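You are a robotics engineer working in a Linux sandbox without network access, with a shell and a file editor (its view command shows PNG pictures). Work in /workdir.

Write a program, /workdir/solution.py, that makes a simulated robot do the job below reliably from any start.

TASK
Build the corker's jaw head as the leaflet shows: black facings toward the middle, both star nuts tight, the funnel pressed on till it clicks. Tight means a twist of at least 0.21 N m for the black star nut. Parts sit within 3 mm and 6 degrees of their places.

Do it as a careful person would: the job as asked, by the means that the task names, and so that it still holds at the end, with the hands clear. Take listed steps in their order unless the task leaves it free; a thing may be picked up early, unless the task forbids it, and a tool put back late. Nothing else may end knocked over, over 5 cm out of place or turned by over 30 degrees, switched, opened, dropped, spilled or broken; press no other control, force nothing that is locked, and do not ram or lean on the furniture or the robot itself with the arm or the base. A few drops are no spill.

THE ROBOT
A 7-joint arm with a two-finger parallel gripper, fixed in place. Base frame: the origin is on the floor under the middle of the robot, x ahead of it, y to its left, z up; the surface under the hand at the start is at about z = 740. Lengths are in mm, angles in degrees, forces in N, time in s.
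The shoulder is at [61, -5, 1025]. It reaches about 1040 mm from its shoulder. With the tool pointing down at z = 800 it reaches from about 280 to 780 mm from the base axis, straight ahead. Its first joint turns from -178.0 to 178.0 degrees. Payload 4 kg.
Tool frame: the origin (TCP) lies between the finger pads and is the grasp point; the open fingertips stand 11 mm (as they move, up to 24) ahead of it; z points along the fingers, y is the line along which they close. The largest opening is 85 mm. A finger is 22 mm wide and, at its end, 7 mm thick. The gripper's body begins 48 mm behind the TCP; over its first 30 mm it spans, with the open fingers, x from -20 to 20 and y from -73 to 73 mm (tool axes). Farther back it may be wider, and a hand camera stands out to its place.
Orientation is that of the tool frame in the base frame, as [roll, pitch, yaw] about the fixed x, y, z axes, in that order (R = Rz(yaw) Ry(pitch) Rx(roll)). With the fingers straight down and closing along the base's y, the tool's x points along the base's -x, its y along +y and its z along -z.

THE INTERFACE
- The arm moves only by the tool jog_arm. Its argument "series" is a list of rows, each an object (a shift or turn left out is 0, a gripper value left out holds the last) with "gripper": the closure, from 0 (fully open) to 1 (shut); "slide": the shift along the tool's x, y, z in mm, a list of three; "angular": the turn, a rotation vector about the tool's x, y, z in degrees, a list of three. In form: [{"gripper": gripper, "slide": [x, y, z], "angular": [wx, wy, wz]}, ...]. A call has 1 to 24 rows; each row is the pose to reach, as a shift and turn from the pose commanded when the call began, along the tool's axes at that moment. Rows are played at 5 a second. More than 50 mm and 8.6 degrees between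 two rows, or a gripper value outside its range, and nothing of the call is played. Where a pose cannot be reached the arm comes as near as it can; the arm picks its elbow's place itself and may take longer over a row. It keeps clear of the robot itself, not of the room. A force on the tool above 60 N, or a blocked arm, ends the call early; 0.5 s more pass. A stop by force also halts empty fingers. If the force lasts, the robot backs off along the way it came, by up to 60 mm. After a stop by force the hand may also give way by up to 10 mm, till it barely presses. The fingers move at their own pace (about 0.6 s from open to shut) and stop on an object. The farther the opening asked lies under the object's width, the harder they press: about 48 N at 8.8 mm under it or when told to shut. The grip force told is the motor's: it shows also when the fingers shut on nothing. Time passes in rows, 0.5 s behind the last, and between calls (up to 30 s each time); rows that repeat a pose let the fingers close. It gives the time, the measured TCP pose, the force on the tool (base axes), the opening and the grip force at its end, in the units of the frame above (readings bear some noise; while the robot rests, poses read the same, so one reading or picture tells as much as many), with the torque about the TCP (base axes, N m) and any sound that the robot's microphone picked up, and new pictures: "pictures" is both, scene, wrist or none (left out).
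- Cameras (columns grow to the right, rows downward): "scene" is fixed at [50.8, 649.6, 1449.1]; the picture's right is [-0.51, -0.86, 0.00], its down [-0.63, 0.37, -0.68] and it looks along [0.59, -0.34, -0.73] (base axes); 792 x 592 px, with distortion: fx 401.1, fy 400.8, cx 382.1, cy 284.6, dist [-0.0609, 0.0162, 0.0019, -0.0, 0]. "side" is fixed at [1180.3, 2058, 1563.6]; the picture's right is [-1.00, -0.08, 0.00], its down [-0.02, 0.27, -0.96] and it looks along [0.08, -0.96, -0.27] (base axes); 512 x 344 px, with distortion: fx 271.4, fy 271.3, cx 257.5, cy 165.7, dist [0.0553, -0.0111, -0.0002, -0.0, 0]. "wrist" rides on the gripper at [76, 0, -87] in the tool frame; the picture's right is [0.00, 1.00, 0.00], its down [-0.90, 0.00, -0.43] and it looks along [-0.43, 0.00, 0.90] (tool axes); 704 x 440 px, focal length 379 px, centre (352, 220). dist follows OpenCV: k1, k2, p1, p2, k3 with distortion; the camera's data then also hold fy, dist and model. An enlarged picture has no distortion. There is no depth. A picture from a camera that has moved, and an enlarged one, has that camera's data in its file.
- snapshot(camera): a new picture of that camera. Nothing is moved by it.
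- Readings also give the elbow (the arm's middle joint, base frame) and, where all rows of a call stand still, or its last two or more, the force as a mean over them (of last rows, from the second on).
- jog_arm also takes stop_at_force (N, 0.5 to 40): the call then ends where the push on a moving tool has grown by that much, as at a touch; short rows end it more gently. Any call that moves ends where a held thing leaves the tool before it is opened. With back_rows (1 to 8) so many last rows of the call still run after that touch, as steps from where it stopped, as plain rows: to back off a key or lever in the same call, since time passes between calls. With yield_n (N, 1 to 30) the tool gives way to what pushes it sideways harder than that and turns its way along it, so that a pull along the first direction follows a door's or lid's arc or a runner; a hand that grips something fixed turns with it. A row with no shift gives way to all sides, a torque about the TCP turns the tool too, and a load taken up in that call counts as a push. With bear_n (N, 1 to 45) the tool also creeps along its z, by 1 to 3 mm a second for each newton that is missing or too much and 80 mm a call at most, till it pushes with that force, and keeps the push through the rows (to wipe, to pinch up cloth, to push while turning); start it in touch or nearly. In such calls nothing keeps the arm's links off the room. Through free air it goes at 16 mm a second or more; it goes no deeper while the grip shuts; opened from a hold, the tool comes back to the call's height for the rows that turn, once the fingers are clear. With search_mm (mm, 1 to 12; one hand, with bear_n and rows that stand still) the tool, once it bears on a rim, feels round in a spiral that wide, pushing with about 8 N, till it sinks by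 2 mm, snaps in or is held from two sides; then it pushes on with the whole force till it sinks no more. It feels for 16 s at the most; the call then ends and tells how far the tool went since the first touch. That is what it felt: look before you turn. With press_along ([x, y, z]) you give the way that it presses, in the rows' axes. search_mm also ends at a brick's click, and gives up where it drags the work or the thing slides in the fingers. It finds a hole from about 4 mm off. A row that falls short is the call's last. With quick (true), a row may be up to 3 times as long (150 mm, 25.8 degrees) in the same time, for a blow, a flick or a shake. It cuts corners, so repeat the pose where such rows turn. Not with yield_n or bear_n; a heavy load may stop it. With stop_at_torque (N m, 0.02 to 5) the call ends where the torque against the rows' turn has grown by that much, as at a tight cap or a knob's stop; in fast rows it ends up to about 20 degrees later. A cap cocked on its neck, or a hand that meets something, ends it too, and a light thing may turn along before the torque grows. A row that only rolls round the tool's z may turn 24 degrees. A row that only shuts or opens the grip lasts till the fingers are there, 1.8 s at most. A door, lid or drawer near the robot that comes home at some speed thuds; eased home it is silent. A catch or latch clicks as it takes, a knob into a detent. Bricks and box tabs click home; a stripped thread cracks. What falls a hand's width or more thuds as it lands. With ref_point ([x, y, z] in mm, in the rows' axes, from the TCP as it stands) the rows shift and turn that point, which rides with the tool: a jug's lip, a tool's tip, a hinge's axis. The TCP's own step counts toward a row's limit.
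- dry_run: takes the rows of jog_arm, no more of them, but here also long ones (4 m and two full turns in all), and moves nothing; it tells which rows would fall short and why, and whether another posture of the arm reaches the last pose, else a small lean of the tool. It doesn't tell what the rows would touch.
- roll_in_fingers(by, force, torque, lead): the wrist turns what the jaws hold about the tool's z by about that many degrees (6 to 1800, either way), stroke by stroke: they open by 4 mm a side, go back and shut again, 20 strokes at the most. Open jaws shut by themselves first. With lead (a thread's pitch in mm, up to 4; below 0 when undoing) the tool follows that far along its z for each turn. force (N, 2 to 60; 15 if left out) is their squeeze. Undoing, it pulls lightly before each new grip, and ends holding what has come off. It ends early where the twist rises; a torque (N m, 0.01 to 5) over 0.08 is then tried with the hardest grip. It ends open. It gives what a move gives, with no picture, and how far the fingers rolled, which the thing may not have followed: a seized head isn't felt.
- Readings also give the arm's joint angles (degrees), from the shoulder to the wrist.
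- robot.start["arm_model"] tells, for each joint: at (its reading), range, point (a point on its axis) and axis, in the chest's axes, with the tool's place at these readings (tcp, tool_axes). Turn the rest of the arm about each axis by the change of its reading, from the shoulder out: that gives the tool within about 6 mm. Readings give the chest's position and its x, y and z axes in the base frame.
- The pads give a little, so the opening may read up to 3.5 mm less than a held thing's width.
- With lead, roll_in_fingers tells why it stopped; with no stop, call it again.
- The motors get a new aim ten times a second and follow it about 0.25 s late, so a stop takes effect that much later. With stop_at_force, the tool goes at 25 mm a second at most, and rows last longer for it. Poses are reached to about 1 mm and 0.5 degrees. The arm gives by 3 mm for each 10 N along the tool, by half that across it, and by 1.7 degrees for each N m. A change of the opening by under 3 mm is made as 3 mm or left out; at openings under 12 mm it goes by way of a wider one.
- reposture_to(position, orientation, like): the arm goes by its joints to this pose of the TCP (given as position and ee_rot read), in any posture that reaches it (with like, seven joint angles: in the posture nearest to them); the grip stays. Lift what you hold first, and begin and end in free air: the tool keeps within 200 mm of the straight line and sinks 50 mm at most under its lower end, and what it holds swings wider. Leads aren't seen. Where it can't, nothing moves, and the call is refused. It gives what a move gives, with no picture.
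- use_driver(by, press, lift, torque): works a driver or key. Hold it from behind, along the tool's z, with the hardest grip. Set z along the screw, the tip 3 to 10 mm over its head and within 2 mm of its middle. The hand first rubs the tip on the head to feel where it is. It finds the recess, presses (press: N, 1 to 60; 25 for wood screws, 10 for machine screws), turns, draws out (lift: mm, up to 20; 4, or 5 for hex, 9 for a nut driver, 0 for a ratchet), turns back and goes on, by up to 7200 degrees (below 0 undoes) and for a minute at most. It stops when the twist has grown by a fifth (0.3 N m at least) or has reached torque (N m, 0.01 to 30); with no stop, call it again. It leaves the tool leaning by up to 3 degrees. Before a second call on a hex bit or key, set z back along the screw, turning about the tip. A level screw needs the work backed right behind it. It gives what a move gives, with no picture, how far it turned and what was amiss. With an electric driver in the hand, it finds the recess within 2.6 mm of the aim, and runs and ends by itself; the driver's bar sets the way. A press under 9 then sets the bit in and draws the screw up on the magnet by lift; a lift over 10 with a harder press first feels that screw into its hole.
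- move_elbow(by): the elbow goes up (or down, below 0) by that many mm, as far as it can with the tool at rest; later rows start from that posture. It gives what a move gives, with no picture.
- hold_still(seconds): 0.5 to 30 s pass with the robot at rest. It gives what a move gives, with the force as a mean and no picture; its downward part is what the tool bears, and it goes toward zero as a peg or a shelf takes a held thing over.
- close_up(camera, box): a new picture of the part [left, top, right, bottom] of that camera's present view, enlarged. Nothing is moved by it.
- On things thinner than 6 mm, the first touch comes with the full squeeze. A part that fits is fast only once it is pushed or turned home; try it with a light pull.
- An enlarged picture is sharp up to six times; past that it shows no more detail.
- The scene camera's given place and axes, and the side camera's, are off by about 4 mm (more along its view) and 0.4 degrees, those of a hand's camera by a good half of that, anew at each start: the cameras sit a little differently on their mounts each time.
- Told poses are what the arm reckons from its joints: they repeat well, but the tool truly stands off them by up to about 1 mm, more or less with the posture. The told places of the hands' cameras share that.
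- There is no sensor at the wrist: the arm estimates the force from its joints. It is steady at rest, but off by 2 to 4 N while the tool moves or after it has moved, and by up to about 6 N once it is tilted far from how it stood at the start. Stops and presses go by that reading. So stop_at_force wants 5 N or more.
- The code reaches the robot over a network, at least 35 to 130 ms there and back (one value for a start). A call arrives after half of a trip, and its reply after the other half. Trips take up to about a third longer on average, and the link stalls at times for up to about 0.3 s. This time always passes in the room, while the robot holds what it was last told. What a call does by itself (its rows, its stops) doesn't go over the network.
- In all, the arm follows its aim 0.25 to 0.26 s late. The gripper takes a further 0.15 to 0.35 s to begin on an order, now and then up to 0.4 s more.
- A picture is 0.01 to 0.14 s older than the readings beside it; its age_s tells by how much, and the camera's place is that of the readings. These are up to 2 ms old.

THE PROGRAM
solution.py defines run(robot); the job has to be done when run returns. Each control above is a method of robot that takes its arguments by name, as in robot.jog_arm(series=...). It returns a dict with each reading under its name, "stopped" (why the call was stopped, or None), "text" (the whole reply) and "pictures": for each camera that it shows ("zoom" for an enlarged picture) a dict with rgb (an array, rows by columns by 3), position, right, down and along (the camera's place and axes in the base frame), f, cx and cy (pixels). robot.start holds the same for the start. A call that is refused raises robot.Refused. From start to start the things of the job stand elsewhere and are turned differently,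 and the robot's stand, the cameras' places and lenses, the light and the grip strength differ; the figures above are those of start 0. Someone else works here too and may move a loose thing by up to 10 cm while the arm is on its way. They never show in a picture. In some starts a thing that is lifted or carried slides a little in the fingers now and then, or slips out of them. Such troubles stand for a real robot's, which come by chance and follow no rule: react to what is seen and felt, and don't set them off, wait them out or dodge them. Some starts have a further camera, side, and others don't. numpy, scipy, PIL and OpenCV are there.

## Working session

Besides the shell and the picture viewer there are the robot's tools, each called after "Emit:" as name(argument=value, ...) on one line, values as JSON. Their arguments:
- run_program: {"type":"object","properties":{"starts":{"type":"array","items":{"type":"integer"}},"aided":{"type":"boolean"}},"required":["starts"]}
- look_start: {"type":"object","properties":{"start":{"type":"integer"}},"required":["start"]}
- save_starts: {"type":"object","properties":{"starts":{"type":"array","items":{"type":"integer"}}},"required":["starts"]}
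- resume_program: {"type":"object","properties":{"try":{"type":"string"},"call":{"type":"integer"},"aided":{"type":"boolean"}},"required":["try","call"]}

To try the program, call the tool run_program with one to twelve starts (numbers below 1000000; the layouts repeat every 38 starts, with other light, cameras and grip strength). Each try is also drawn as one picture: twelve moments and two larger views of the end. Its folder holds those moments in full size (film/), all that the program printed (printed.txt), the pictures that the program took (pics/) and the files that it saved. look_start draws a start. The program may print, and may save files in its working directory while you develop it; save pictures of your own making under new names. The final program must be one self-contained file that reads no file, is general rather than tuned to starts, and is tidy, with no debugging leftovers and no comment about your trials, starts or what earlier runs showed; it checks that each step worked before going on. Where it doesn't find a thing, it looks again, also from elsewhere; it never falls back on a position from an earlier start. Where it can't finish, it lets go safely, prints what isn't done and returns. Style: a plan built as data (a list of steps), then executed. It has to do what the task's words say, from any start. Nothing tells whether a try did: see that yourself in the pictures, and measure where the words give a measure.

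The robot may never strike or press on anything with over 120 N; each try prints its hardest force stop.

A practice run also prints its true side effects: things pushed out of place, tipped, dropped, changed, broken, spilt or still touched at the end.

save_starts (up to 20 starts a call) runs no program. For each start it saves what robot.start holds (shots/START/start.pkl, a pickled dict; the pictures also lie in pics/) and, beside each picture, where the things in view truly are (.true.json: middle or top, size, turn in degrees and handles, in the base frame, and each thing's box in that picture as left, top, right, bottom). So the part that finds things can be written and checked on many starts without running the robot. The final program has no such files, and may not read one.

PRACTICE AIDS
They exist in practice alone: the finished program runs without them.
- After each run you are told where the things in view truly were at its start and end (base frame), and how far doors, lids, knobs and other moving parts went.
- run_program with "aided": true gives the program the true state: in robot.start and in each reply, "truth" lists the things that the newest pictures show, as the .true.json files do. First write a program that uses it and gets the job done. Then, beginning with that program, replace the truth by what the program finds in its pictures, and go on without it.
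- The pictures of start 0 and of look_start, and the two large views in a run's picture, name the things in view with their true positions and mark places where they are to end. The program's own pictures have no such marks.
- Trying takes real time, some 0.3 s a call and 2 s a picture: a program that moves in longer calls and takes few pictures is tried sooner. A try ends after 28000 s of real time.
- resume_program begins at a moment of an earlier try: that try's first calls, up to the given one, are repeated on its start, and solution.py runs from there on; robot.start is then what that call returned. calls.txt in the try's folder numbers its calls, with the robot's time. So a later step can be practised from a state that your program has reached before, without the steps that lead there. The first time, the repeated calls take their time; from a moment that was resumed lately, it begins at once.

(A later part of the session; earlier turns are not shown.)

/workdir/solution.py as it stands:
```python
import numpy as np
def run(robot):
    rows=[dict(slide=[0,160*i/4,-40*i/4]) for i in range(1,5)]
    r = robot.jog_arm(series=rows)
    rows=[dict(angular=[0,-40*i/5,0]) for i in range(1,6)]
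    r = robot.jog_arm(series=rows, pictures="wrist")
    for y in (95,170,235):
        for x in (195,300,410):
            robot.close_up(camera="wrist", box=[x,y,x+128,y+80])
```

View /workdir/pics/leaf0.png

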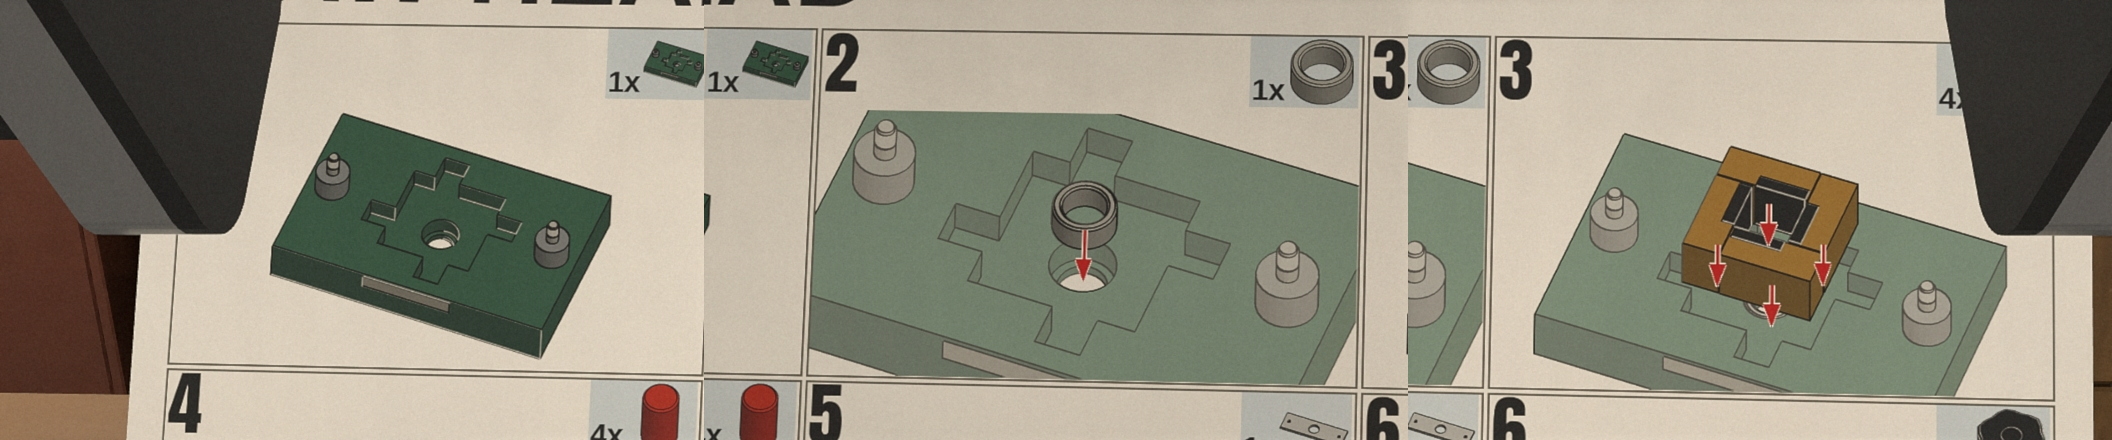

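View /workdir/pics/leaf1.png

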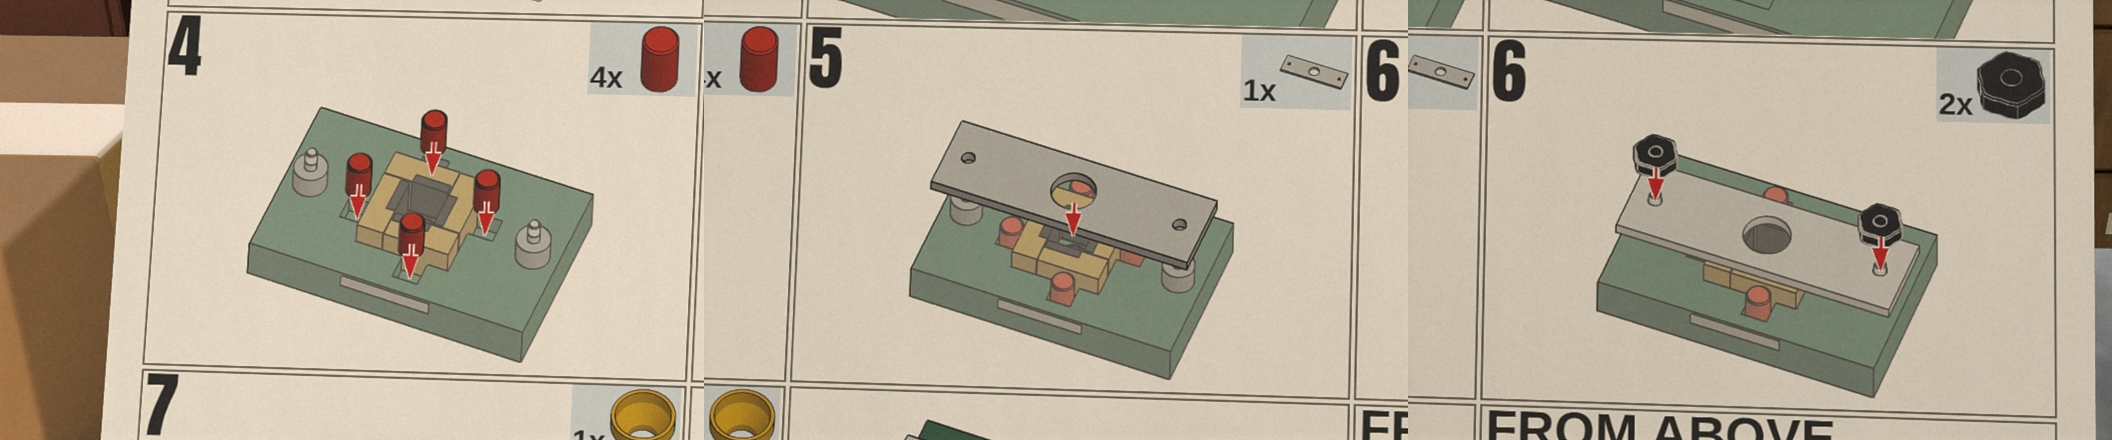

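View /workdir/pics/leaf2.png

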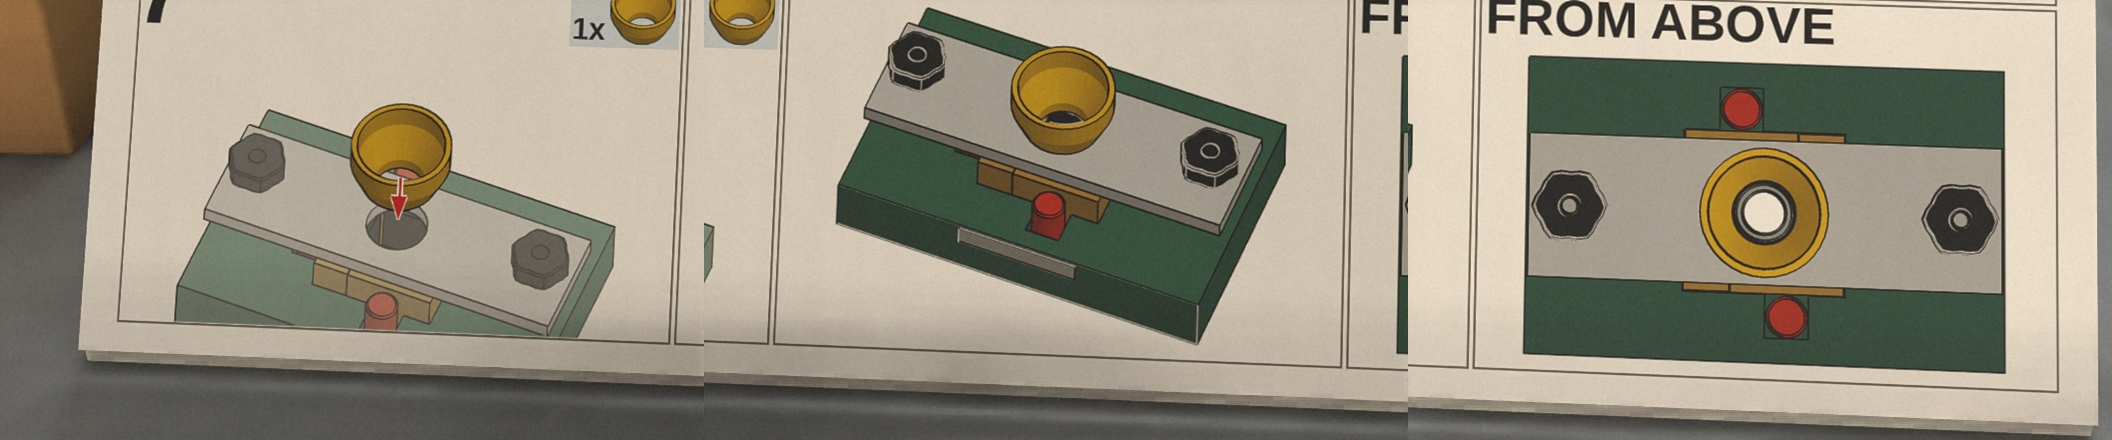

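View /workdir/runs/002_start0/pics/006_zoom.png

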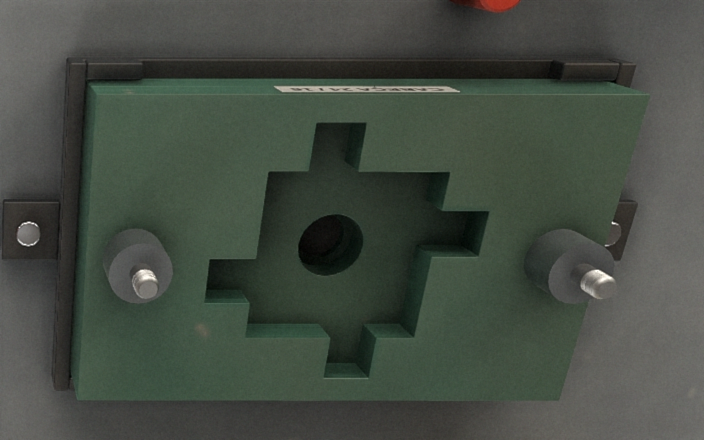

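```bash
cd /workdir; python3 - <<'EOF'
from PIL import Image, ImageDraw
import pickle
for k in range(2):
    M=Image.new('RGB',(528*4,400*3))
    for i in range(10):
        s=k*10+i
        im=Image.open(f'shots/{s}/pics/000_scene.png'); print(s,im.size,end=' ')
        im=im.resize((528,395)); ImageDraw.Draw(im).text((5,5),str(s),fill='yellow')
        M.paste(im,(528*(i%4),400*(i//4)))
    M.save(f'pics/sc{k}.png')
M=Image.new('RGB',(528*4,330*5))
for s in range(20):
    im=Image.open(f'shots/{s}/pics/000_wrist.png')
    im=im.resize((528,330)); ImageDraw.Draw(im).text((5,5),str(s),fill='yellow')
    M.paste(im,(528*(s%4),330*(s//4)))
M.save('pics/wr.png')
print()
import json, numpy as np
for s in range(20):
    d=pickle.load(open(f'shots/{s}/start.pkl','rb'))
    seen={}
    for c in ('scene','wrist','side'):
        try: t=json.load(open(f'/workdir/shots/{s}/pics/000_{c}.true.json'))
        except: continue
        for th in t['things']: seen[(th['name'],tuple(th['centre']))]=th
    h=[(v['centre'],v['yaw']) for k,v in seen.items() if k[0] in('jaw housing',)]
    l=[(v['centre'],v['yaw']) for k,v in seen.items() if k[0] in('leaflet',)]
    cv=[(v['centre'],v['yaw']) for k,v in seen.items() if k[0] in('jaw cover',)]
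    p=d['pictures']
    print(s,d['position'],d['ee_rot'],d['chest position'],len(seen),'H',h,'L',l,'C',cv,p['scene']['position'],p['wrist']['f'],p['wrist']['rgb'].shape,list(p))
EOF
```

```text
0 (792, 592) 1 (792, 592) 2 (792, 592) 3 (792, 592) 4 (792, 592) 5 (792, 592) 6 (792, 592) 7 (792, 592) 8 (792, 592) 9 (792, 592) 10 (792, 592) 11 (792, 592) 12 (792, 592) 13 (792, 592) 14 (792, 592) 15 (792, 592) 16 (792, 592) 17 (792, 592) 18 (792, 592) 19 (792, 592) 
0 [525.7, -138.2, 1022.9] [180.0, 0.0, -180.0] [-0.0, -0.1, 1024.9] 16 H [([570.0, 0.0, 776.0], -90.0)] L [([890.0, 30.0, 873.0], -93.0)] C [([658.0, -251.0, 756.0], -90.0)] [  50.8  649.6 1449.1] 378.9 (440, 704, 3) ['scene', 'wrist', 'side']
1 [445.8, -114.7, 1034.4] [180.0, 0.0, 179.8] [-0.1, -0.2, 1024.7] 15 H [([620.0, 100.0, 776.0], -90.0)] L [] C [([738.0, -117.0, 756.0], -80.0)] [ 220.7  499.4 1449.2] 378.9 (440, 704, 3) ['scene', 'wrist', 'side']
2 [446.2, 104.8, 1099.9] [180.0, 0.1, 180.0] [0.0, -0.0, 1024.9] 14 H [([620.0, 50.0, 776.0], -90.0)] L [] C [([591.0, -175.0, 756.0], -108.0)] [ 147.5 2401.9 1612.7] 378.9 (440, 704, 3) ['scene', 'wrist', 'side']
3 [210.7, 423.2, 1085.6] [180.0, 0.0, 180.0] [0.0, -0.1, 1024.8] 13 H [] L [] C [([650.0, -106.0, 756.0], -57.0)] [ 399.9  649.5 1448.9] 378.9 (440, 704, 3) ['scene', 'wrist', 'side']
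4 [451.0, 91.4, 1030.1] [-179.9, 0.1, -179.9] [-0.1, -0.2, 1024.9] 12 H [([570.0, 0.0, 776.0], -90.0)] L [] C [([669.0, -253.0, 756.0], -79.0)] [-937.8 1095.2 2096.5] 378.9 (440, 704, 3) ['scene', 'wrist', 'side']
5 [353.0, 294.6, 1017.4] [-180.0, 0.0, 180.0] [0.0, 0.0, 1024.9] 14 H [([570.0, 0.0, 776.0], -90.0)] L [] C [([695.0, -242.0, 756.0], -128.0)] [  50.4 -499.1 1449.2] 378.9 (440, 704, 3) ['scene', 'wrist', 'side']
6 [410.4, -208.0, 1100.1] [-180.0, 0.0, -179.9] [-0.1, 0.0, 1024.7] 14 H [] L [] C [([640.0, -178.0, 756.0], -90.0)] [ 220.6  649.2 1289.4] 378.9 (440, 704, 3) ['scene', 'wrist', 'side']
7 [510.1, -84.4, 992.1] [180.0, 0.0, -180.0] [-0.0, 0.0, 1024.8] 15 H [([570.0, 150.0, 776.0], -90.0)] L [] C [([636.0, -141.0, 756.0], -113.0)] [-250.3 1568.5 1703. ] 378.9 (440, 704, 3) ['scene', 'wrist', 'side']
8 [502.0, -59.2, 1036.4] [180.0, 0.1, 179.9] [0.1, -0.0, 1024.9] 15 H [([570.0, 200.0, 776.0], -90.0)] L [] C [([658.0, -51.0, 756.0], -83.0)] [-638.3 2627.7 1941.4] 378.9 (440, 704, 3) ['scene', 'wrist', 'side']
9 [526.8, 134.3, 1005.3] [179.9, 0.0, -180.0] [0.1, 0.0, 1024.8] 16 H [([570.0, 100.0, 776.0], -90.0)] L [([889.0, 130.0, 873.0], -90.0)] C [([629.0, -165.0, 756.0], -89.0)] [ 151. 1267. 1484.] 378.9 (440, 704, 3) ['scene', 'wrist', 'side']
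10 [396.0, 233.8, 1099.9] [180.0, 0.0, 179.9] [0.0, 0.1, 1024.6] 14 H [([570.0, 50.0, 776.0], -90.0)] L [] C [([616.0, -238.0, 756.0], -100.0)] [-532.3 2510.8 2229.6] 378.9 (440, 704, 3) ['scene', 'wrist', 'side']
11 [321.7, 310.9, 1044.0] [179.9, 0.1, -179.9] [-0.1, 0.1, 1024.9] 14 H [([570.0, 150.0, 776.0], -90.0)] L [] C [([659.0, -98.0, 756.0], -94.0)] [ 400.1  499.4 1288.9] 378.9 (440, 704, 3) ['scene', 'wrist', 'side']
12 [464.0, -282.6, 1062.0] [180.0, 0.0, 180.0] [-0.0, 0.1, 1024.9] 15 H [([570.0, 0.0, 776.0], -90.0)] L [] C [([620.0, -281.0, 756.0], -73.0)] [ 220.4  499.1 1289.3] 378.9 (440, 704, 3) ['scene', 'wrist', 'side']
13 [448.7, 97.6, 1031.4] [-180.0, -0.1, -179.9] [0.2, -0.0, 1024.8] 15 H [([570.0, 100.0, 776.0], -90.0)] L [] C [([605.0, -128.0, 756.0], -75.0)] [  50.5  649.1 1289.3] 378.9 (440, 704, 3) ['scene', 'wrist', 'side']
14 [469.9, 273.2, 1053.2] [-180.0, 0.0, 179.9] [0.0, 0.1, 1024.7] 14 H [([570.0, 150.0, 776.0], -90.0)] L [] C [([742.0, -123.0, 756.0], -112.0)] [  50.5 -499.1 1289.4] 378.9 (440, 704, 3) ['scene', 'wrist', 'side']
15 [382.6, 327.4, 1011.3] [-179.9, -0.1, -179.9] [0.1, -0.0, 1024.7] 13 H [([620.0, 50.0, 776.0], -90.0)] L [] C [([698.0, -264.0, 756.0], -72.0)] [  56.  2214.8 2329.8] 378.9 (440, 704, 3) ['scene', 'wrist', 'side']
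16 [448.1, 105.7, 1100.3] [179.9, 0.2, -180.0] [-0.1, 0.1, 1024.7] 14 H [([620.0, 50.0, 776.0], -90.0)] L [] C [([630.0, -192.0, 756.0], -69.0)] [-126.1 2378.3 1711.3] 378.9 (440, 704, 3) ['scene', 'wrist', 'side']
17 [450.8, -91.4, 1081.0] [180.0, 0.1, 180.0] [-0.0, 0.0, 1025.0] 15 H [([570.0, 50.0, 776.0], -90.0)] L [] C [([615.0, -233.0, 756.0], -71.0)] [ 175.6 1496.8 1400.2] 378.9 (440, 704, 3) ['scene', 'wrist', 'side']
18 [309.4, 340.3, 1030.0] [180.0, 0.0, -180.0] [0.1, -0.1, 1025.0] 14 H [([570.0, 100.0, 776.0], -90.0)] L [] C [([698.0, -135.0, 756.0], -113.0)] [  50.3 -498.9 1449.4] 378.9 (440, 704, 3) ['scene', 'wrist', 'side']
19 [475.3, 262.6, 1065.3] [-180.0, -0.1, -180.0] [0.1, -0.0, 1024.6] 14 H [([620.0, 50.0, 776.0], -90.0)] L [] C [([709.0, -158.0, 756.0], -104.0)] [-415.4 2679.8 1909.6] 378.9 (440, 704, 3) ['scene', 'wrist', 'side']
```

View /workdir/pics/sc0.png

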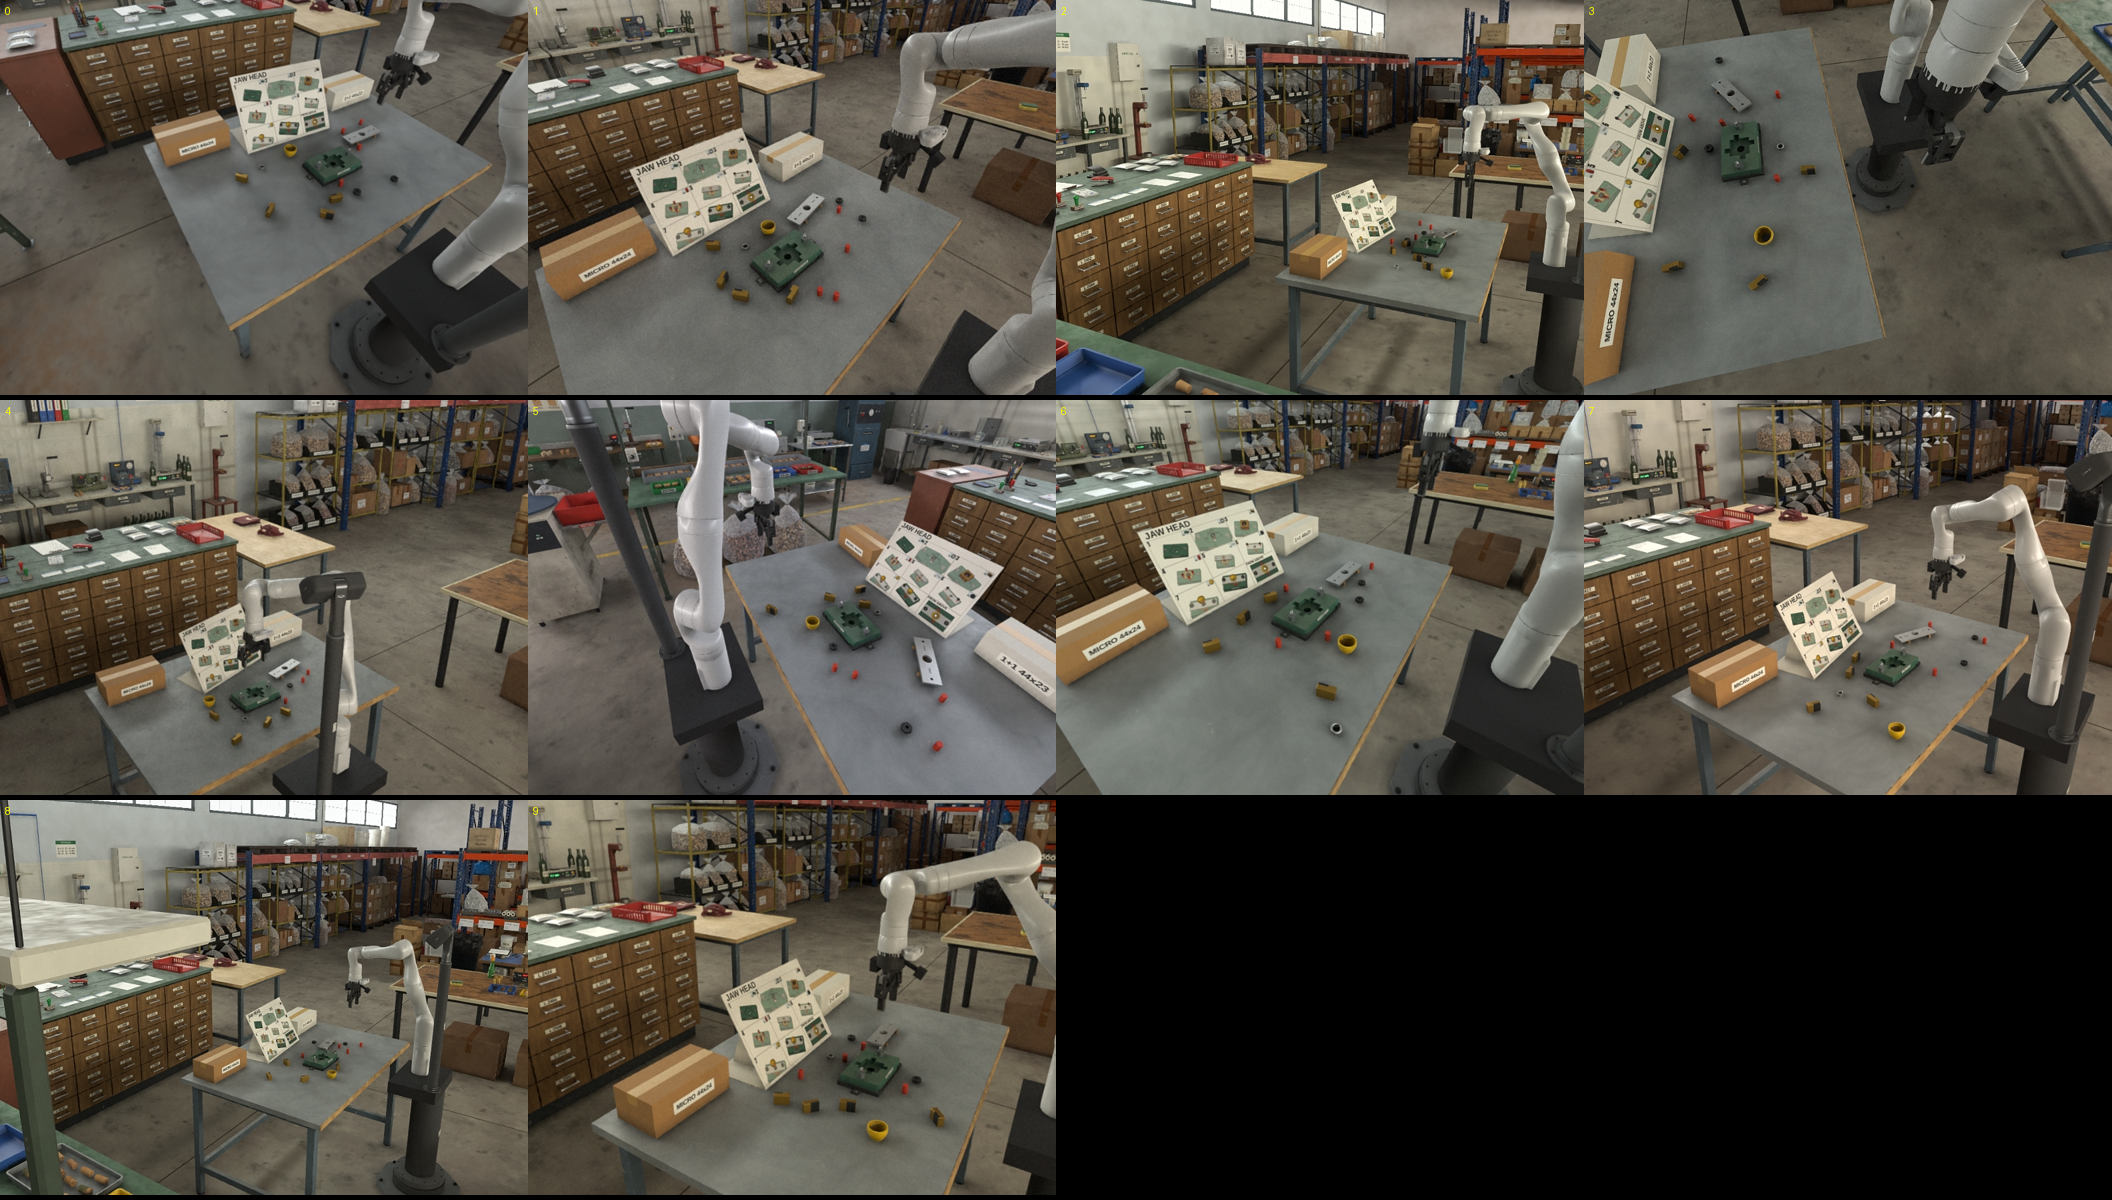

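View /workdir/pics/wr.png

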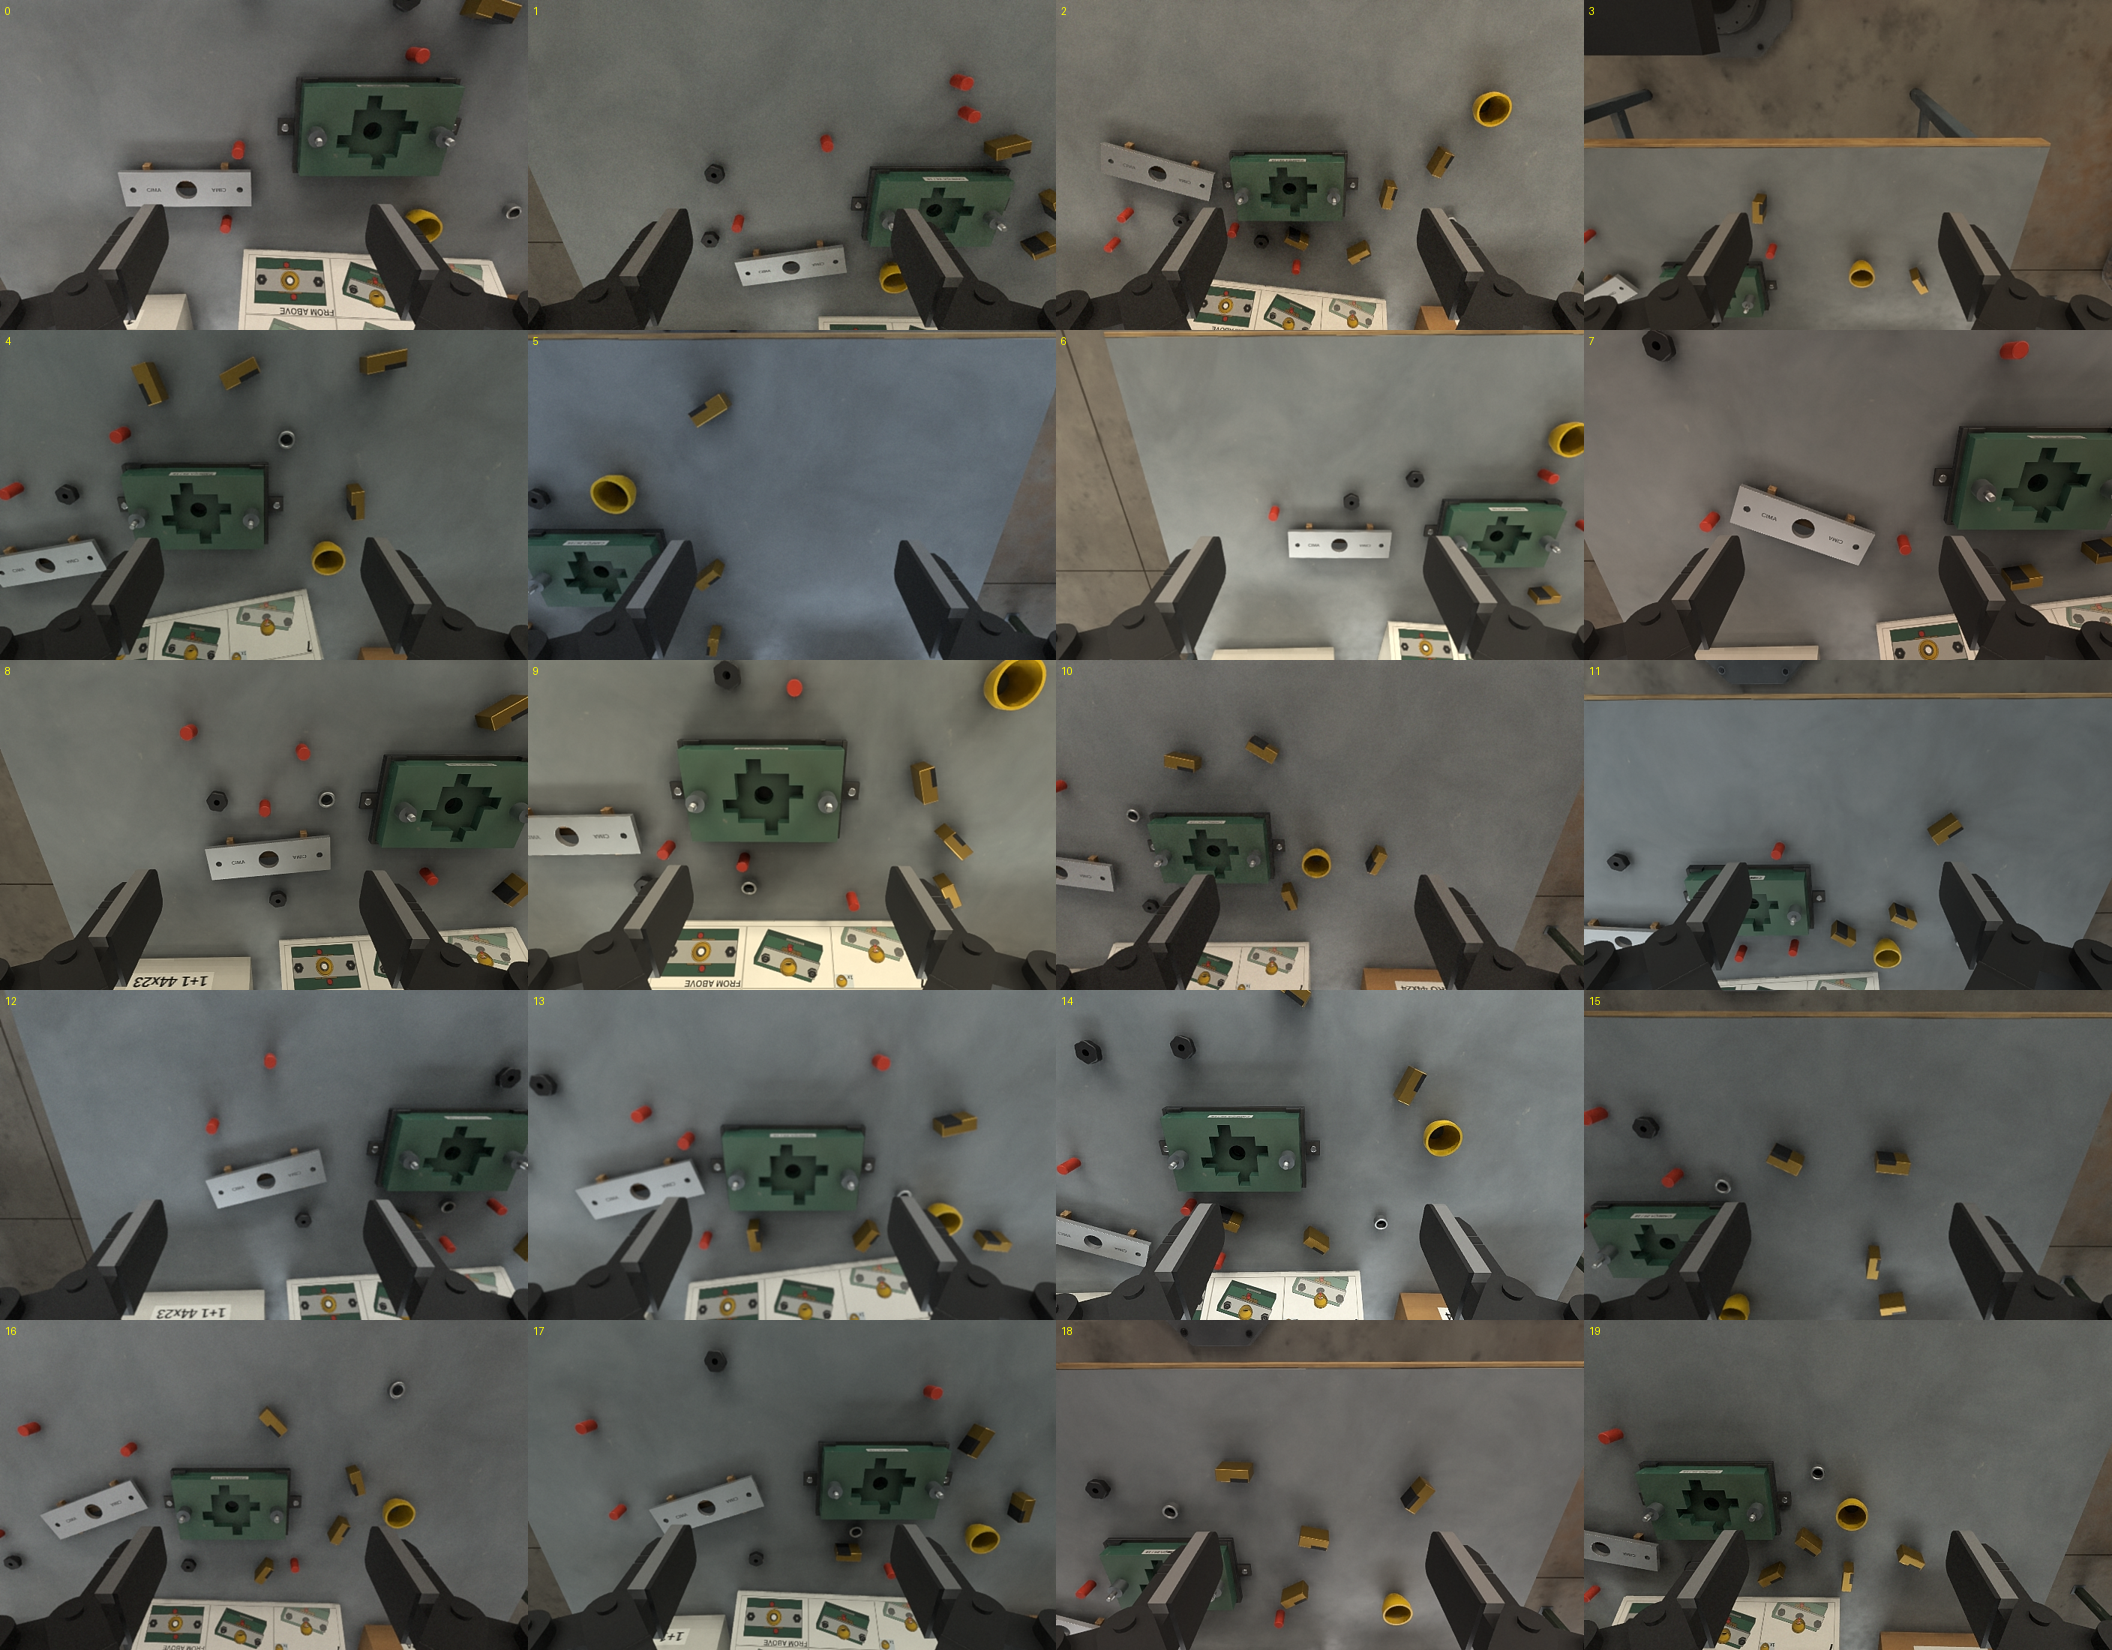

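```bash
mkdir -p /workdir/dev; cd /workdir; python3 - <<'EOF'
import json, numpy as np, collections
rel=collections.defaultdict(list); sizes=collections.defaultdict(set)
for s in range(20):
    seen={}
    for c in ('scene','wrist','side'):
        try: t=json.load(open(f'/workdir/shots/{s}/pics/000_{c}.true.json'))
        except: continue
        for th in t['things']: seen[(th['name'],tuple(th['centre']))]=th
    h=[v['centre'] for k,v in seen.items() if k[0]=='jaw housing']
    for k,v in seen.items():
        sizes[k[0]].add((tuple(v['size']),v['tilt'],tuple(v['foot_top_z'])))
        if h: rel[k[0]].append([v['centre'][0]-h[0][0],v['centre'][1]-h[0][1],v['centre'][0],v['centre'][1],np.hypot(*v['centre'][:2])])
        else: rel[k[0]].append([np.nan,np.nan,v['centre'][0],v['centre'][1],np.hypot(*v['centre'][:2])])
for k in rel: print(k,sizes[k],np.nanmin(rel[k],0).round(),np.nanmax(rel[k],0).round())
EOF
cat > dev/lib0.py <<'EOF'
import numpy as np
from scipy.spatial.transform import Rotation as Rot
def down(yaw, pitch=0.0):
    return Rot.from_euler('xyz',[180,0,yaw],degrees=True).as_matrix() @ Rot.from_euler('y',pitch,degrees=True).as_matrix()
class Arm:
    def __init__(s, robot):
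        s.r=robot; s.last=robot.start
        s.p=np.array(s.last['position'],float); s.R=Rot.from_euler('xyz',s.last['ee_rot'],degrees=True).as_matrix()
        s.yaw=s.last['ee_rot'][2]; s.pitch=0
        s.g=0.0
    def go(s,p,yaw=None,pitch=0.0,g=None,step=45,**kw):
        yaw=s.yaw if yaw is None else yaw
        p=np.array(p,float)
        n=int(max(1,np.ceil(np.linalg.norm(p-s.p)/step),np.ceil(np.hypot(yaw-s.yaw,pitch-s.pitch)/8.0)))
        P=[(s.p+(p-s.p)*i/n,down(s.yaw+(yaw-s.yaw)*i/n,s.pitch+(pitch-s.pitch)*i/n)) for i in range(1,n+1)]
        if g is not None: s.g=g
        while P:
            ch,P=P[:20],P[20:]
            rows=[dict(gripper=s.g,slide=list(s.R.T@(q-s.p)),angular=list(Rot.from_matrix(s.R.T@R).as_rotvec(degrees=True))) for q,R in ch]
            s.last=s.r.jog_arm(series=rows,**(kw if not P else {}))
            s.p,s.R=ch[-1]
        s.yaw,s.pitch=yaw,pitch
        r=s.last
        print('go',p.round(1),yaw,pitch,'->',r['position'],r['ee_rot'],r['joint angles'],r['force'],r['width'],r['stopped'],r.get("joints allow a turn about the tool's z of"))
        return r
    def zoom(s,P,size):
        c=s.pic
        d=np.array(P)-c['position']; z=d@c['along']
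        u=c['cx']+c['f']*(d@c['right'])/z; v=c['cy']+c['f']*(d@c['down'])/z
        h=max(c['f']*size/z/2,440/12); w=h*1.6
        u=np.clip(u,w,704-w); v=np.clip(v,h,440-h)
        return s.r.close_up(camera='wrist',box=[int(u-w),int(v-h),int(u+w),int(v+h)])
    def snap(s):
        s.pic=s.r.snapshot(camera='wrist')['pictures']['wrist']; return s.pic
EOF
cat dev/lib0.py > solution.py; cat >> solution.py <<'EOF'
def run(robot):
    a=Arm(robot); a.yaw=-180
    H=np.array([570,0,775.])
    for yaw in (-180,-90,0,90):
        a.go(H+[0,0,100],yaw); a.snap(); a.zoom(H,100)
    a.go(H+[0,0,100],150); 
    a.go(H+[0,0,100],180)
    a.go(H+[0,0,100],0)
    # straight-down view
    a.go(H+[0,0,100],0,pitch=25.4); a.snap(); a.zoom(H,100)
    robot.close_up(camera='scene',box=[420,120,620,270])
    for P,yaw in (([433,107,755],-14),([433,107,755],100),([704,241,746],90),([719,97,757],90),([420,17,748],0),([479,39,754],0)):
        a.go([*a.p[:2],880],yaw)
        a.go([P[0],P[1],880],yaw)
        a.go([P[0],P[1],830],yaw); a.snap(); a.zoom(P,60)
    a.go([*a.p[:2],880],0)
    a.go([658,-251,860],0); a.snap(); a.zoom([658,-251,760],130)
    a.go([658,-251,860],0,g=1.0); robot.hold_still(seconds=1); a.snap()
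EOF
```

```text
outlet bush {((23.0, 23.0, 12.0), 0, (740.0, 752.0))} [-191. -171.  354.  -79.  467.] [151. 376. 754. 526. 855.]
brass corker jaw {((44.0, 18.0, 30.0), 0, (740.0, 770.0))} [-240.  -62.  330.  -42.  384.] [204. 375. 824. 568. 954.]
red jaw spring {((16.0, 16.0, 28.0), 0, (740.0, 768.0))} [-202. -444.  375. -444.  418.] [221. 165. 818. 276. 848.]
jaw cover {((184.0, 56.0, 8.0), 0, (752.0, 760.0))} [ -29. -314.  591. -281.  616.] [ 172. -208.  742.  -51.  752.]
black star nut {((30.0, 30.0, 16.0), 0, (740.0, 756.0))} [-200. -435.  370. -385.  373.] [172.  50. 760. 118. 843.]
cork guide funnel {((50.0, 50.0, 34.0), 0, (740.0, 774.0))} [-242.  -41.  328.   59.  369.] [152. 369. 772. 477. 793.]
jaw housing {((186.0, 116.0, 62.0), 0, (745.0, 807.0))} [  0.   0. 570.   0. 570.] [  0.   0. 620. 200. 628.]
plate rest {((120.0, 68.0, 12.0), 0, (740.0, 752.0))} [  35. -291.  605. -281.  618.] [ 118. -217.  738.  -51.  747.]
leaflet {((420.0, 193.0, 265.0), 0, (740.0, 1005.0))} [319.  30. 889.  30. 891.] [320.  30. 890. 130. 898.]
```

Emit:
run_program(starts=[0], aided=true)

```text
start 0: the program ran to its end; ended at 63 s after 57 calls; force stops 0; side effects: none; picture: runs/004_start0/film.png
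truly, at the start (base frame, mm): outlet bush middle [704.0, 241.0, 746.0], turned 126.0 degrees; brass corker jaw middle [503.0, 332.0, 755.0], turned 124.0 degrees; red jaw spring middle [735.0, -326.0, 754.0], turned 149.0 degrees; brass corker jaw middle [395.0, 180.0, 755.0], turned -136.0 degrees; red jaw spring middle [722.0, -198.0, 754.0], turned 32.0 degrees; brass corker jaw middle [433.0, 107.0, 755.0], turned 76.0 degrees; red jaw spring middle [599.0, -175.0, 754.0], turned -77.0 degrees; brass corker jaw middle [684.0, 340.0, 755.0], turned 39.0 degrees; red jaw spring middle [479.0, 39.0, 754.0], turned 42.0 degrees; jaw cover middle [658.0, -251.0, 756.0], turned -90.0 degrees; black star nut middle [420.0, 17.0, 748.0], turned 64.0 degrees; black star nut middle [397.0, -156.0, 748.0], turned -119.0 degrees; cork guide funnel middle [719.0, 97.0, 757.0], turned -28.0 degrees; jaw housing middle [570.0, 0.0, 776.0], turned -90.0 degrees; plate rest middle [658.0, -251.0, 746.0], turned -90.0 degrees; leaflet middle [890.0, 30.0, 873.0], turned -93.0 degrees
truly, at the end (base frame, mm): outlet bush middle [704.0, 241.0, 746.0], turned 126.0 degrees; brass corker jaw middle [503.0, 332.0, 755.0], turned 124.0 degrees; red jaw spring middle [735.0, -326.0, 754.0], turned 149.0 degrees; brass corker jaw middle [395.0, 180.0, 755.0], turned -136.0 degrees; red jaw spring middle [722.0, -198.0, 754.0], turned 32.0 degrees; brass corker jaw middle [433.0, 107.0, 755.0], turned 76.0 degrees; red jaw spring middle [599.0, -175.0, 754.0], turned -77.0 degrees; brass corker jaw middle [684.0, 340.0, 755.0], turned 39.0 degrees; red jaw spring middle [479.0, 39.0, 754.0], turned 42.0 degrees; jaw cover middle [658.0, -251.0, 756.0], turned -90.0 degrees;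 black star nut middle [420.0, 17.0, 748.0], turned 64.0 degrees; black star nut middle [397.0, -156.0, 748.0], turned -119.0 degrees; cork guide funnel middle [662.0, 179.0, 757.0], turned -25.0 degrees; plate rest middle [658.0, -251.0, 746.0], turned -90.0 degrees; jaw housing middle [570.0, 0.0, 776.0], turned -90.0 degrees; white stock carton middle [970.0, -420.0, 790.0], turned -88.0 degrees
180.0, 0.1, 100.1] [-9.1, 34.2, -35.4, 114.1, 29.9, 40.9, 55.2] [-2.4, 1.6, -1.1] 85.3 None [320.0, -160.0]
go [433. 107. 880.] 90 0.0 -> [433.0, 106.3, 880.9] [179.9, -0.2, 89.9] [-11.2, 28.1, -37.2, 110.9, 22.3, 48.1, 52.2] [-2.1, 1.9, -0.2] 85.3 None [320.0, -170.0]
go [704. 241. 880.] 90 0.0 -> [704.5, 241.2, 880.2] [-179.9, 0.0, 90.0] [14.0, 65.4, -29.0, 30.9, 26.2, 87.1, 61.5] [-1.3, 0.7, 0.6] 85.3 None [250.0, -120.0]
go [704. 241. 830.] 90 0.0 -> [704.0, 240.5, 829.9] [179.9, 0.0, 90.0] [13.0, 67.0, -28.4, 37.0, 26.5, 79.8, 60.1] [0.2, 2.4, -0.7] 85.3 None [250.0, -120.0]
go [704. 241. 880.] 90 0.0 -> [703.4, 241.4, 879.6] [179.9, 0.0, 90.0] [14.0, 65.0, -28.4, 31.8, 25.6, 86.4, 61.4] [1.0, 1.6, -0.3] 85.3 None [250.0, -120.0]
go [719.  97. 880.] 90 0.0 -> [718.3, 97.2, 880.3] [179.9, -0.3, 90.1] [-1.1, 60.9, -31.0, 42.2, 26.8, 81.6, 70.7] [-0.3, 1.6, -0.3] 85.3 None [270.0, -110.0]
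go [719.  97. 830.] 90 0.0 -> [719.3, 97.3, 830.0] [179.9, 0.0, 90.0] [-1.4, 63.5, -30.0, 46.2, 27.5, 75.4, 69.5] [-0.6, 1.9, -0.7] 85.3 None [270.0, -110.0]
go [719.  97. 880.] 0 0.0 -> [719.2, 97.2, 879.9] [179.9, -0.1, -0.2] [3.7, 59.0, -14.9, 42.2, 13.0, 79.9, -14.0] [-2.2, 2.4, 0.1] 85.3 None [180.0, -200.0]
go [420.  17. 880.] 0 0.0 -> [420.6, 17.4, 879.5] [179.9, -0.1, -0.1] [-10.8, 21.6, -17.4, 116.3, 9.4, 43.3, -12.4] [0.1, 1.1, 0.3] 85.3 None [250.0, -250.0]
go [420.  17. 830.] 0 0.0 -> [421.0, 17.2, 830.0] [179.9, -0.1, -0.1] [-8.6, 27.5, -14.9, 119.6, 12.3, 34.2, -15.0] [-0.6, 0.1, -1.1] 85.3 None [240.0, -250.0]
go [420.  17. 880.] 0 0.0 -> [420.3, 16.9, 880.0] [179.9, -0.1, -0.1] [-12.0, 21.7, -18.9, 116.2, 10.2, 43.5, -13.1] [-1.6, 2.8, 0.4] 85.3 None [250.0, -250.0]
go [479.  39. 880.] 0 0.0 -> [479.7, 38.9, 880.0] [179.9, 0.1, -0.1] [-7.4, 28.1, -17.7, 105.0, 11.2, 48.6, -15.9] [-0.4, 0.8, 0.1] 85.3 None [230.0, -240.0]
go [479.  39. 830.] 0 0.0 -> [479.2, 39.1, 829.6] [179.9, 0.0, 0.0] [-5.8, 33.1, -15.7, 108.5, 13.4, 40.2, -17.8] [-1.5, 2.2, -0.5] 85.3 None [230.0, -240.0]
go [479.  39. 880.] 0 0.0 -> [478.7, 39.0, 880.2] [179.9, -0.2, -0.1] [-7.1, 27.8, -17.3, 105.5, 10.9, 48.1, -15.7] [-0.1, 1.1, -0.6] 85.3 None [230.0, -240.0]
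go [ 658. -251.  860.] 0 0.0 -> [657.4, -251.3, 859.6] [-180.0, 0.0, -0.1] [-28.3, 56.7, -14.4, 51.1, 12.5, 73.4, 16.5] [-0.8, 3.3, -1.1] 85.3 None [210.0, -170.0]
go [ 658. -251.  860.] 0 0.0 -> [657.5, -251.5, 859.7] [179.9, -0.1, -0.1] [-28.3, 56.6, -14.4, 51.2, 12.6, 73.3, 16.5] [-0.7, 3.7, -1.4] 0.0 None [210.0, -170.0]
```

```bash
cd /workdir; head -14 runs/004_start0/printed.txt; ls runs/004_start0/pics | grep png | tr '\n' ' '; cat > dev/mont.py <<'EOF'
import sys
from PIL import Image, ImageDraw
out=sys.argv[1]; cols=int(sys.argv[2]); sc=float(sys.argv[3]); fs=sys.argv[4:]
W,H=int(704*sc),int(440*sc)
M=Image.new('RGB',(W*cols,H*((len(fs)+cols-1)//cols)))
for i,f in enumerate(fs):
    im=Image.open(f).convert('RGB'); im.thumbnail((W,H)) if sc<=1 else None
    if sc>1: im=im.resize((W,H))
    ImageDraw.Draw(im).text((4,4),'/'.join(f.split('/')[-3::2]),fill='yellow')
    M.paste(im,(W*(i%cols),H*(i//cols)))
M.save(out)
EOF
python3 dev/mont.py pics/m.png 3 1 $(ls runs/004_start0/pics/*zoom.png | head -6);  python3 dev/mont.py pics/m2.png 3 1 $(ls runs/004_start0/pics/*zoom.png | tail -n +7) $(ls runs/004_start0/pics/*wrist.png | tail -n 2)
```

```text
go [570.   0. 875.] -180 0.0 -> [569.8, 0.0, 874.8] [-179.9, -0.1, -180.0] [22.4, 40.4, 37.9, 88.9, -27.2, 60.3, -157.5] [-0.1, 1.9, -0.8] 85.3 None [40.0, -360.0]
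go [570.   0. 875.] -90 0.0 -> [569.6, 0.1, 875.3] [179.8, -0.1, -89.7] [9.1, 36.9, 14.9, 88.2, -10.6, 56.5, -80.9] [-1.3, 2.0, 0.7] 85.3 None [130.0, -310.0]
go [570.   0. 875.] 0 0.0 -> [569.8, -0.3, 875.3] [179.8, 0.0, 0.1] [-5.1, 37.0, -8.1, 87.7, 6.1, 55.7, -4.8] [0.4, 1.9, -0.6] 85.3 None [220.0, -220.0]
go [570.   0. 875.] 90 0.0 -> [570.1, 0.2, 875.6] [179.8, 0.2, 90.1] [-19.1, 41.0, -32.5, 87.2, 24.6, 58.9, 70.3] [0.5, 2.8, 0.0] 85.3 None [310.0, -130.0]
go [570.   0. 875.] 150 0.0 -> [569.3, 0.1, 874.9] [-180.0, 0.1, 150.2] [-26.5, 45.7, -47.1, 86.9, 36.0, 63.3, 121.7] [-0.5, 0.6, -0.4] 85.3 None [360.0, -70.0]
go [570.   0. 875.] 180 0.0 -> [570.7, -0.3, 875.1] [179.9, 0.2, -179.9] [-29.8, 49.0, -55.0, 86.7, 42.3, 66.5, 147.1] [0.0, 1.4, -0.1] 85.3 None [360.0, -40.0]
go [570.   0. 875.] 0 0.0 -> [569.9, -0.2, 875.2] [-179.9, -0.1, 0.1] [-6.2, 37.1, -9.8, 87.7, 7.1, 55.7, -5.5] [-2.0, 1.9, -0.9] 85.3 None [220.0, -220.0]
go [570.   0. 875.] 0 25.4 -> [569.8, -0.5, 875.5] [179.9, -25.5, 0.0] [-4.3, 26.2, -5.5, 116.1, 11.6, 12.5, -10.8] [-1.1, 1.9, -1.1] 85.3 None [240.0, -240.0]
go [570.   0. 880.] -14 0.0 -> [569.9, 0.5, 880.5] [-179.9, 0.1, -13.8] [-3.1, 36.4, -4.8, 87.3, 3.3, 56.4, -16.4] [-0.1, 0.6, -1.0] 85.3 None [210.0, -240.0]
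go [433. 107. 880.] -14 0.0 -> [432.6, 107.0, 879.8] [-180.0, -0.3, -13.8] [11.6, 23.3, -5.8, 111.9, 3.5, 44.7, -33.2] [0.5, 1.0, -1.4] 85.3 None [210.0, -270.0]
go [433. 107. 830.] -14 0.0 -> [432.6, 106.8, 829.6] [-180.0, 0.0, -13.7] [12.0, 29.1, -5.1, 115.0, 4.2, 36.1, -33.6] [-1.1, 1.8, -1.1] 85.3 None [210.0, -270.0]
go [433. 107. 880.] 100 0.0 -> [433.0, 107.2, 880.3] [-180.0, 0.0, 100.3] [-12.9, 29.1, -40.2, 110.7, 24.7, 48.9, 60.0] [-0.4, 3.0, 0.0] 85.3 None [330.0, -160.0]
go [433. 107. 880.] 100 0.0 -> [433.0, 107.4, 880.4] [180.0, 0.1, 100.1] [-12.8, 29.1, -40.1, 110.7, 24.6, 49.0, 59.8] [-0.3, 2.8, -0.1] 85.3 None [330.0, -160.0]
go [433. 107. 830.] 100 0.0 -> [433.1, 107.2, 829.6] [180.0, 0.1, 100.1] [-9.1, 34.2, -35.4, 114.1, 29.9, 40.9, 55.2] [-2.4, 1.6, -1.1] 85.3 None [320.0, -160.0]
000_scene.png 000_side.png 000_wrist.png 002_wrist.png 003_zoom.png 006_wrist.png 007_zoom.png 009_wrist.png 010_zoom.png 013_wrist.png 014_zoom.png 021_wrist.png 022_zoom.png 023_zoom.png 028_wrist.png 029_zoom.png 034_wrist.png 035_zoom.png 040_wrist.png 041_zoom.png 045_wrist.png 046_zoom.png 051_wrist.png 052_zoom.png 057_wrist.png 058_zoom.png 062_wrist.png 063_zoom.png 066_wrist.png 
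```

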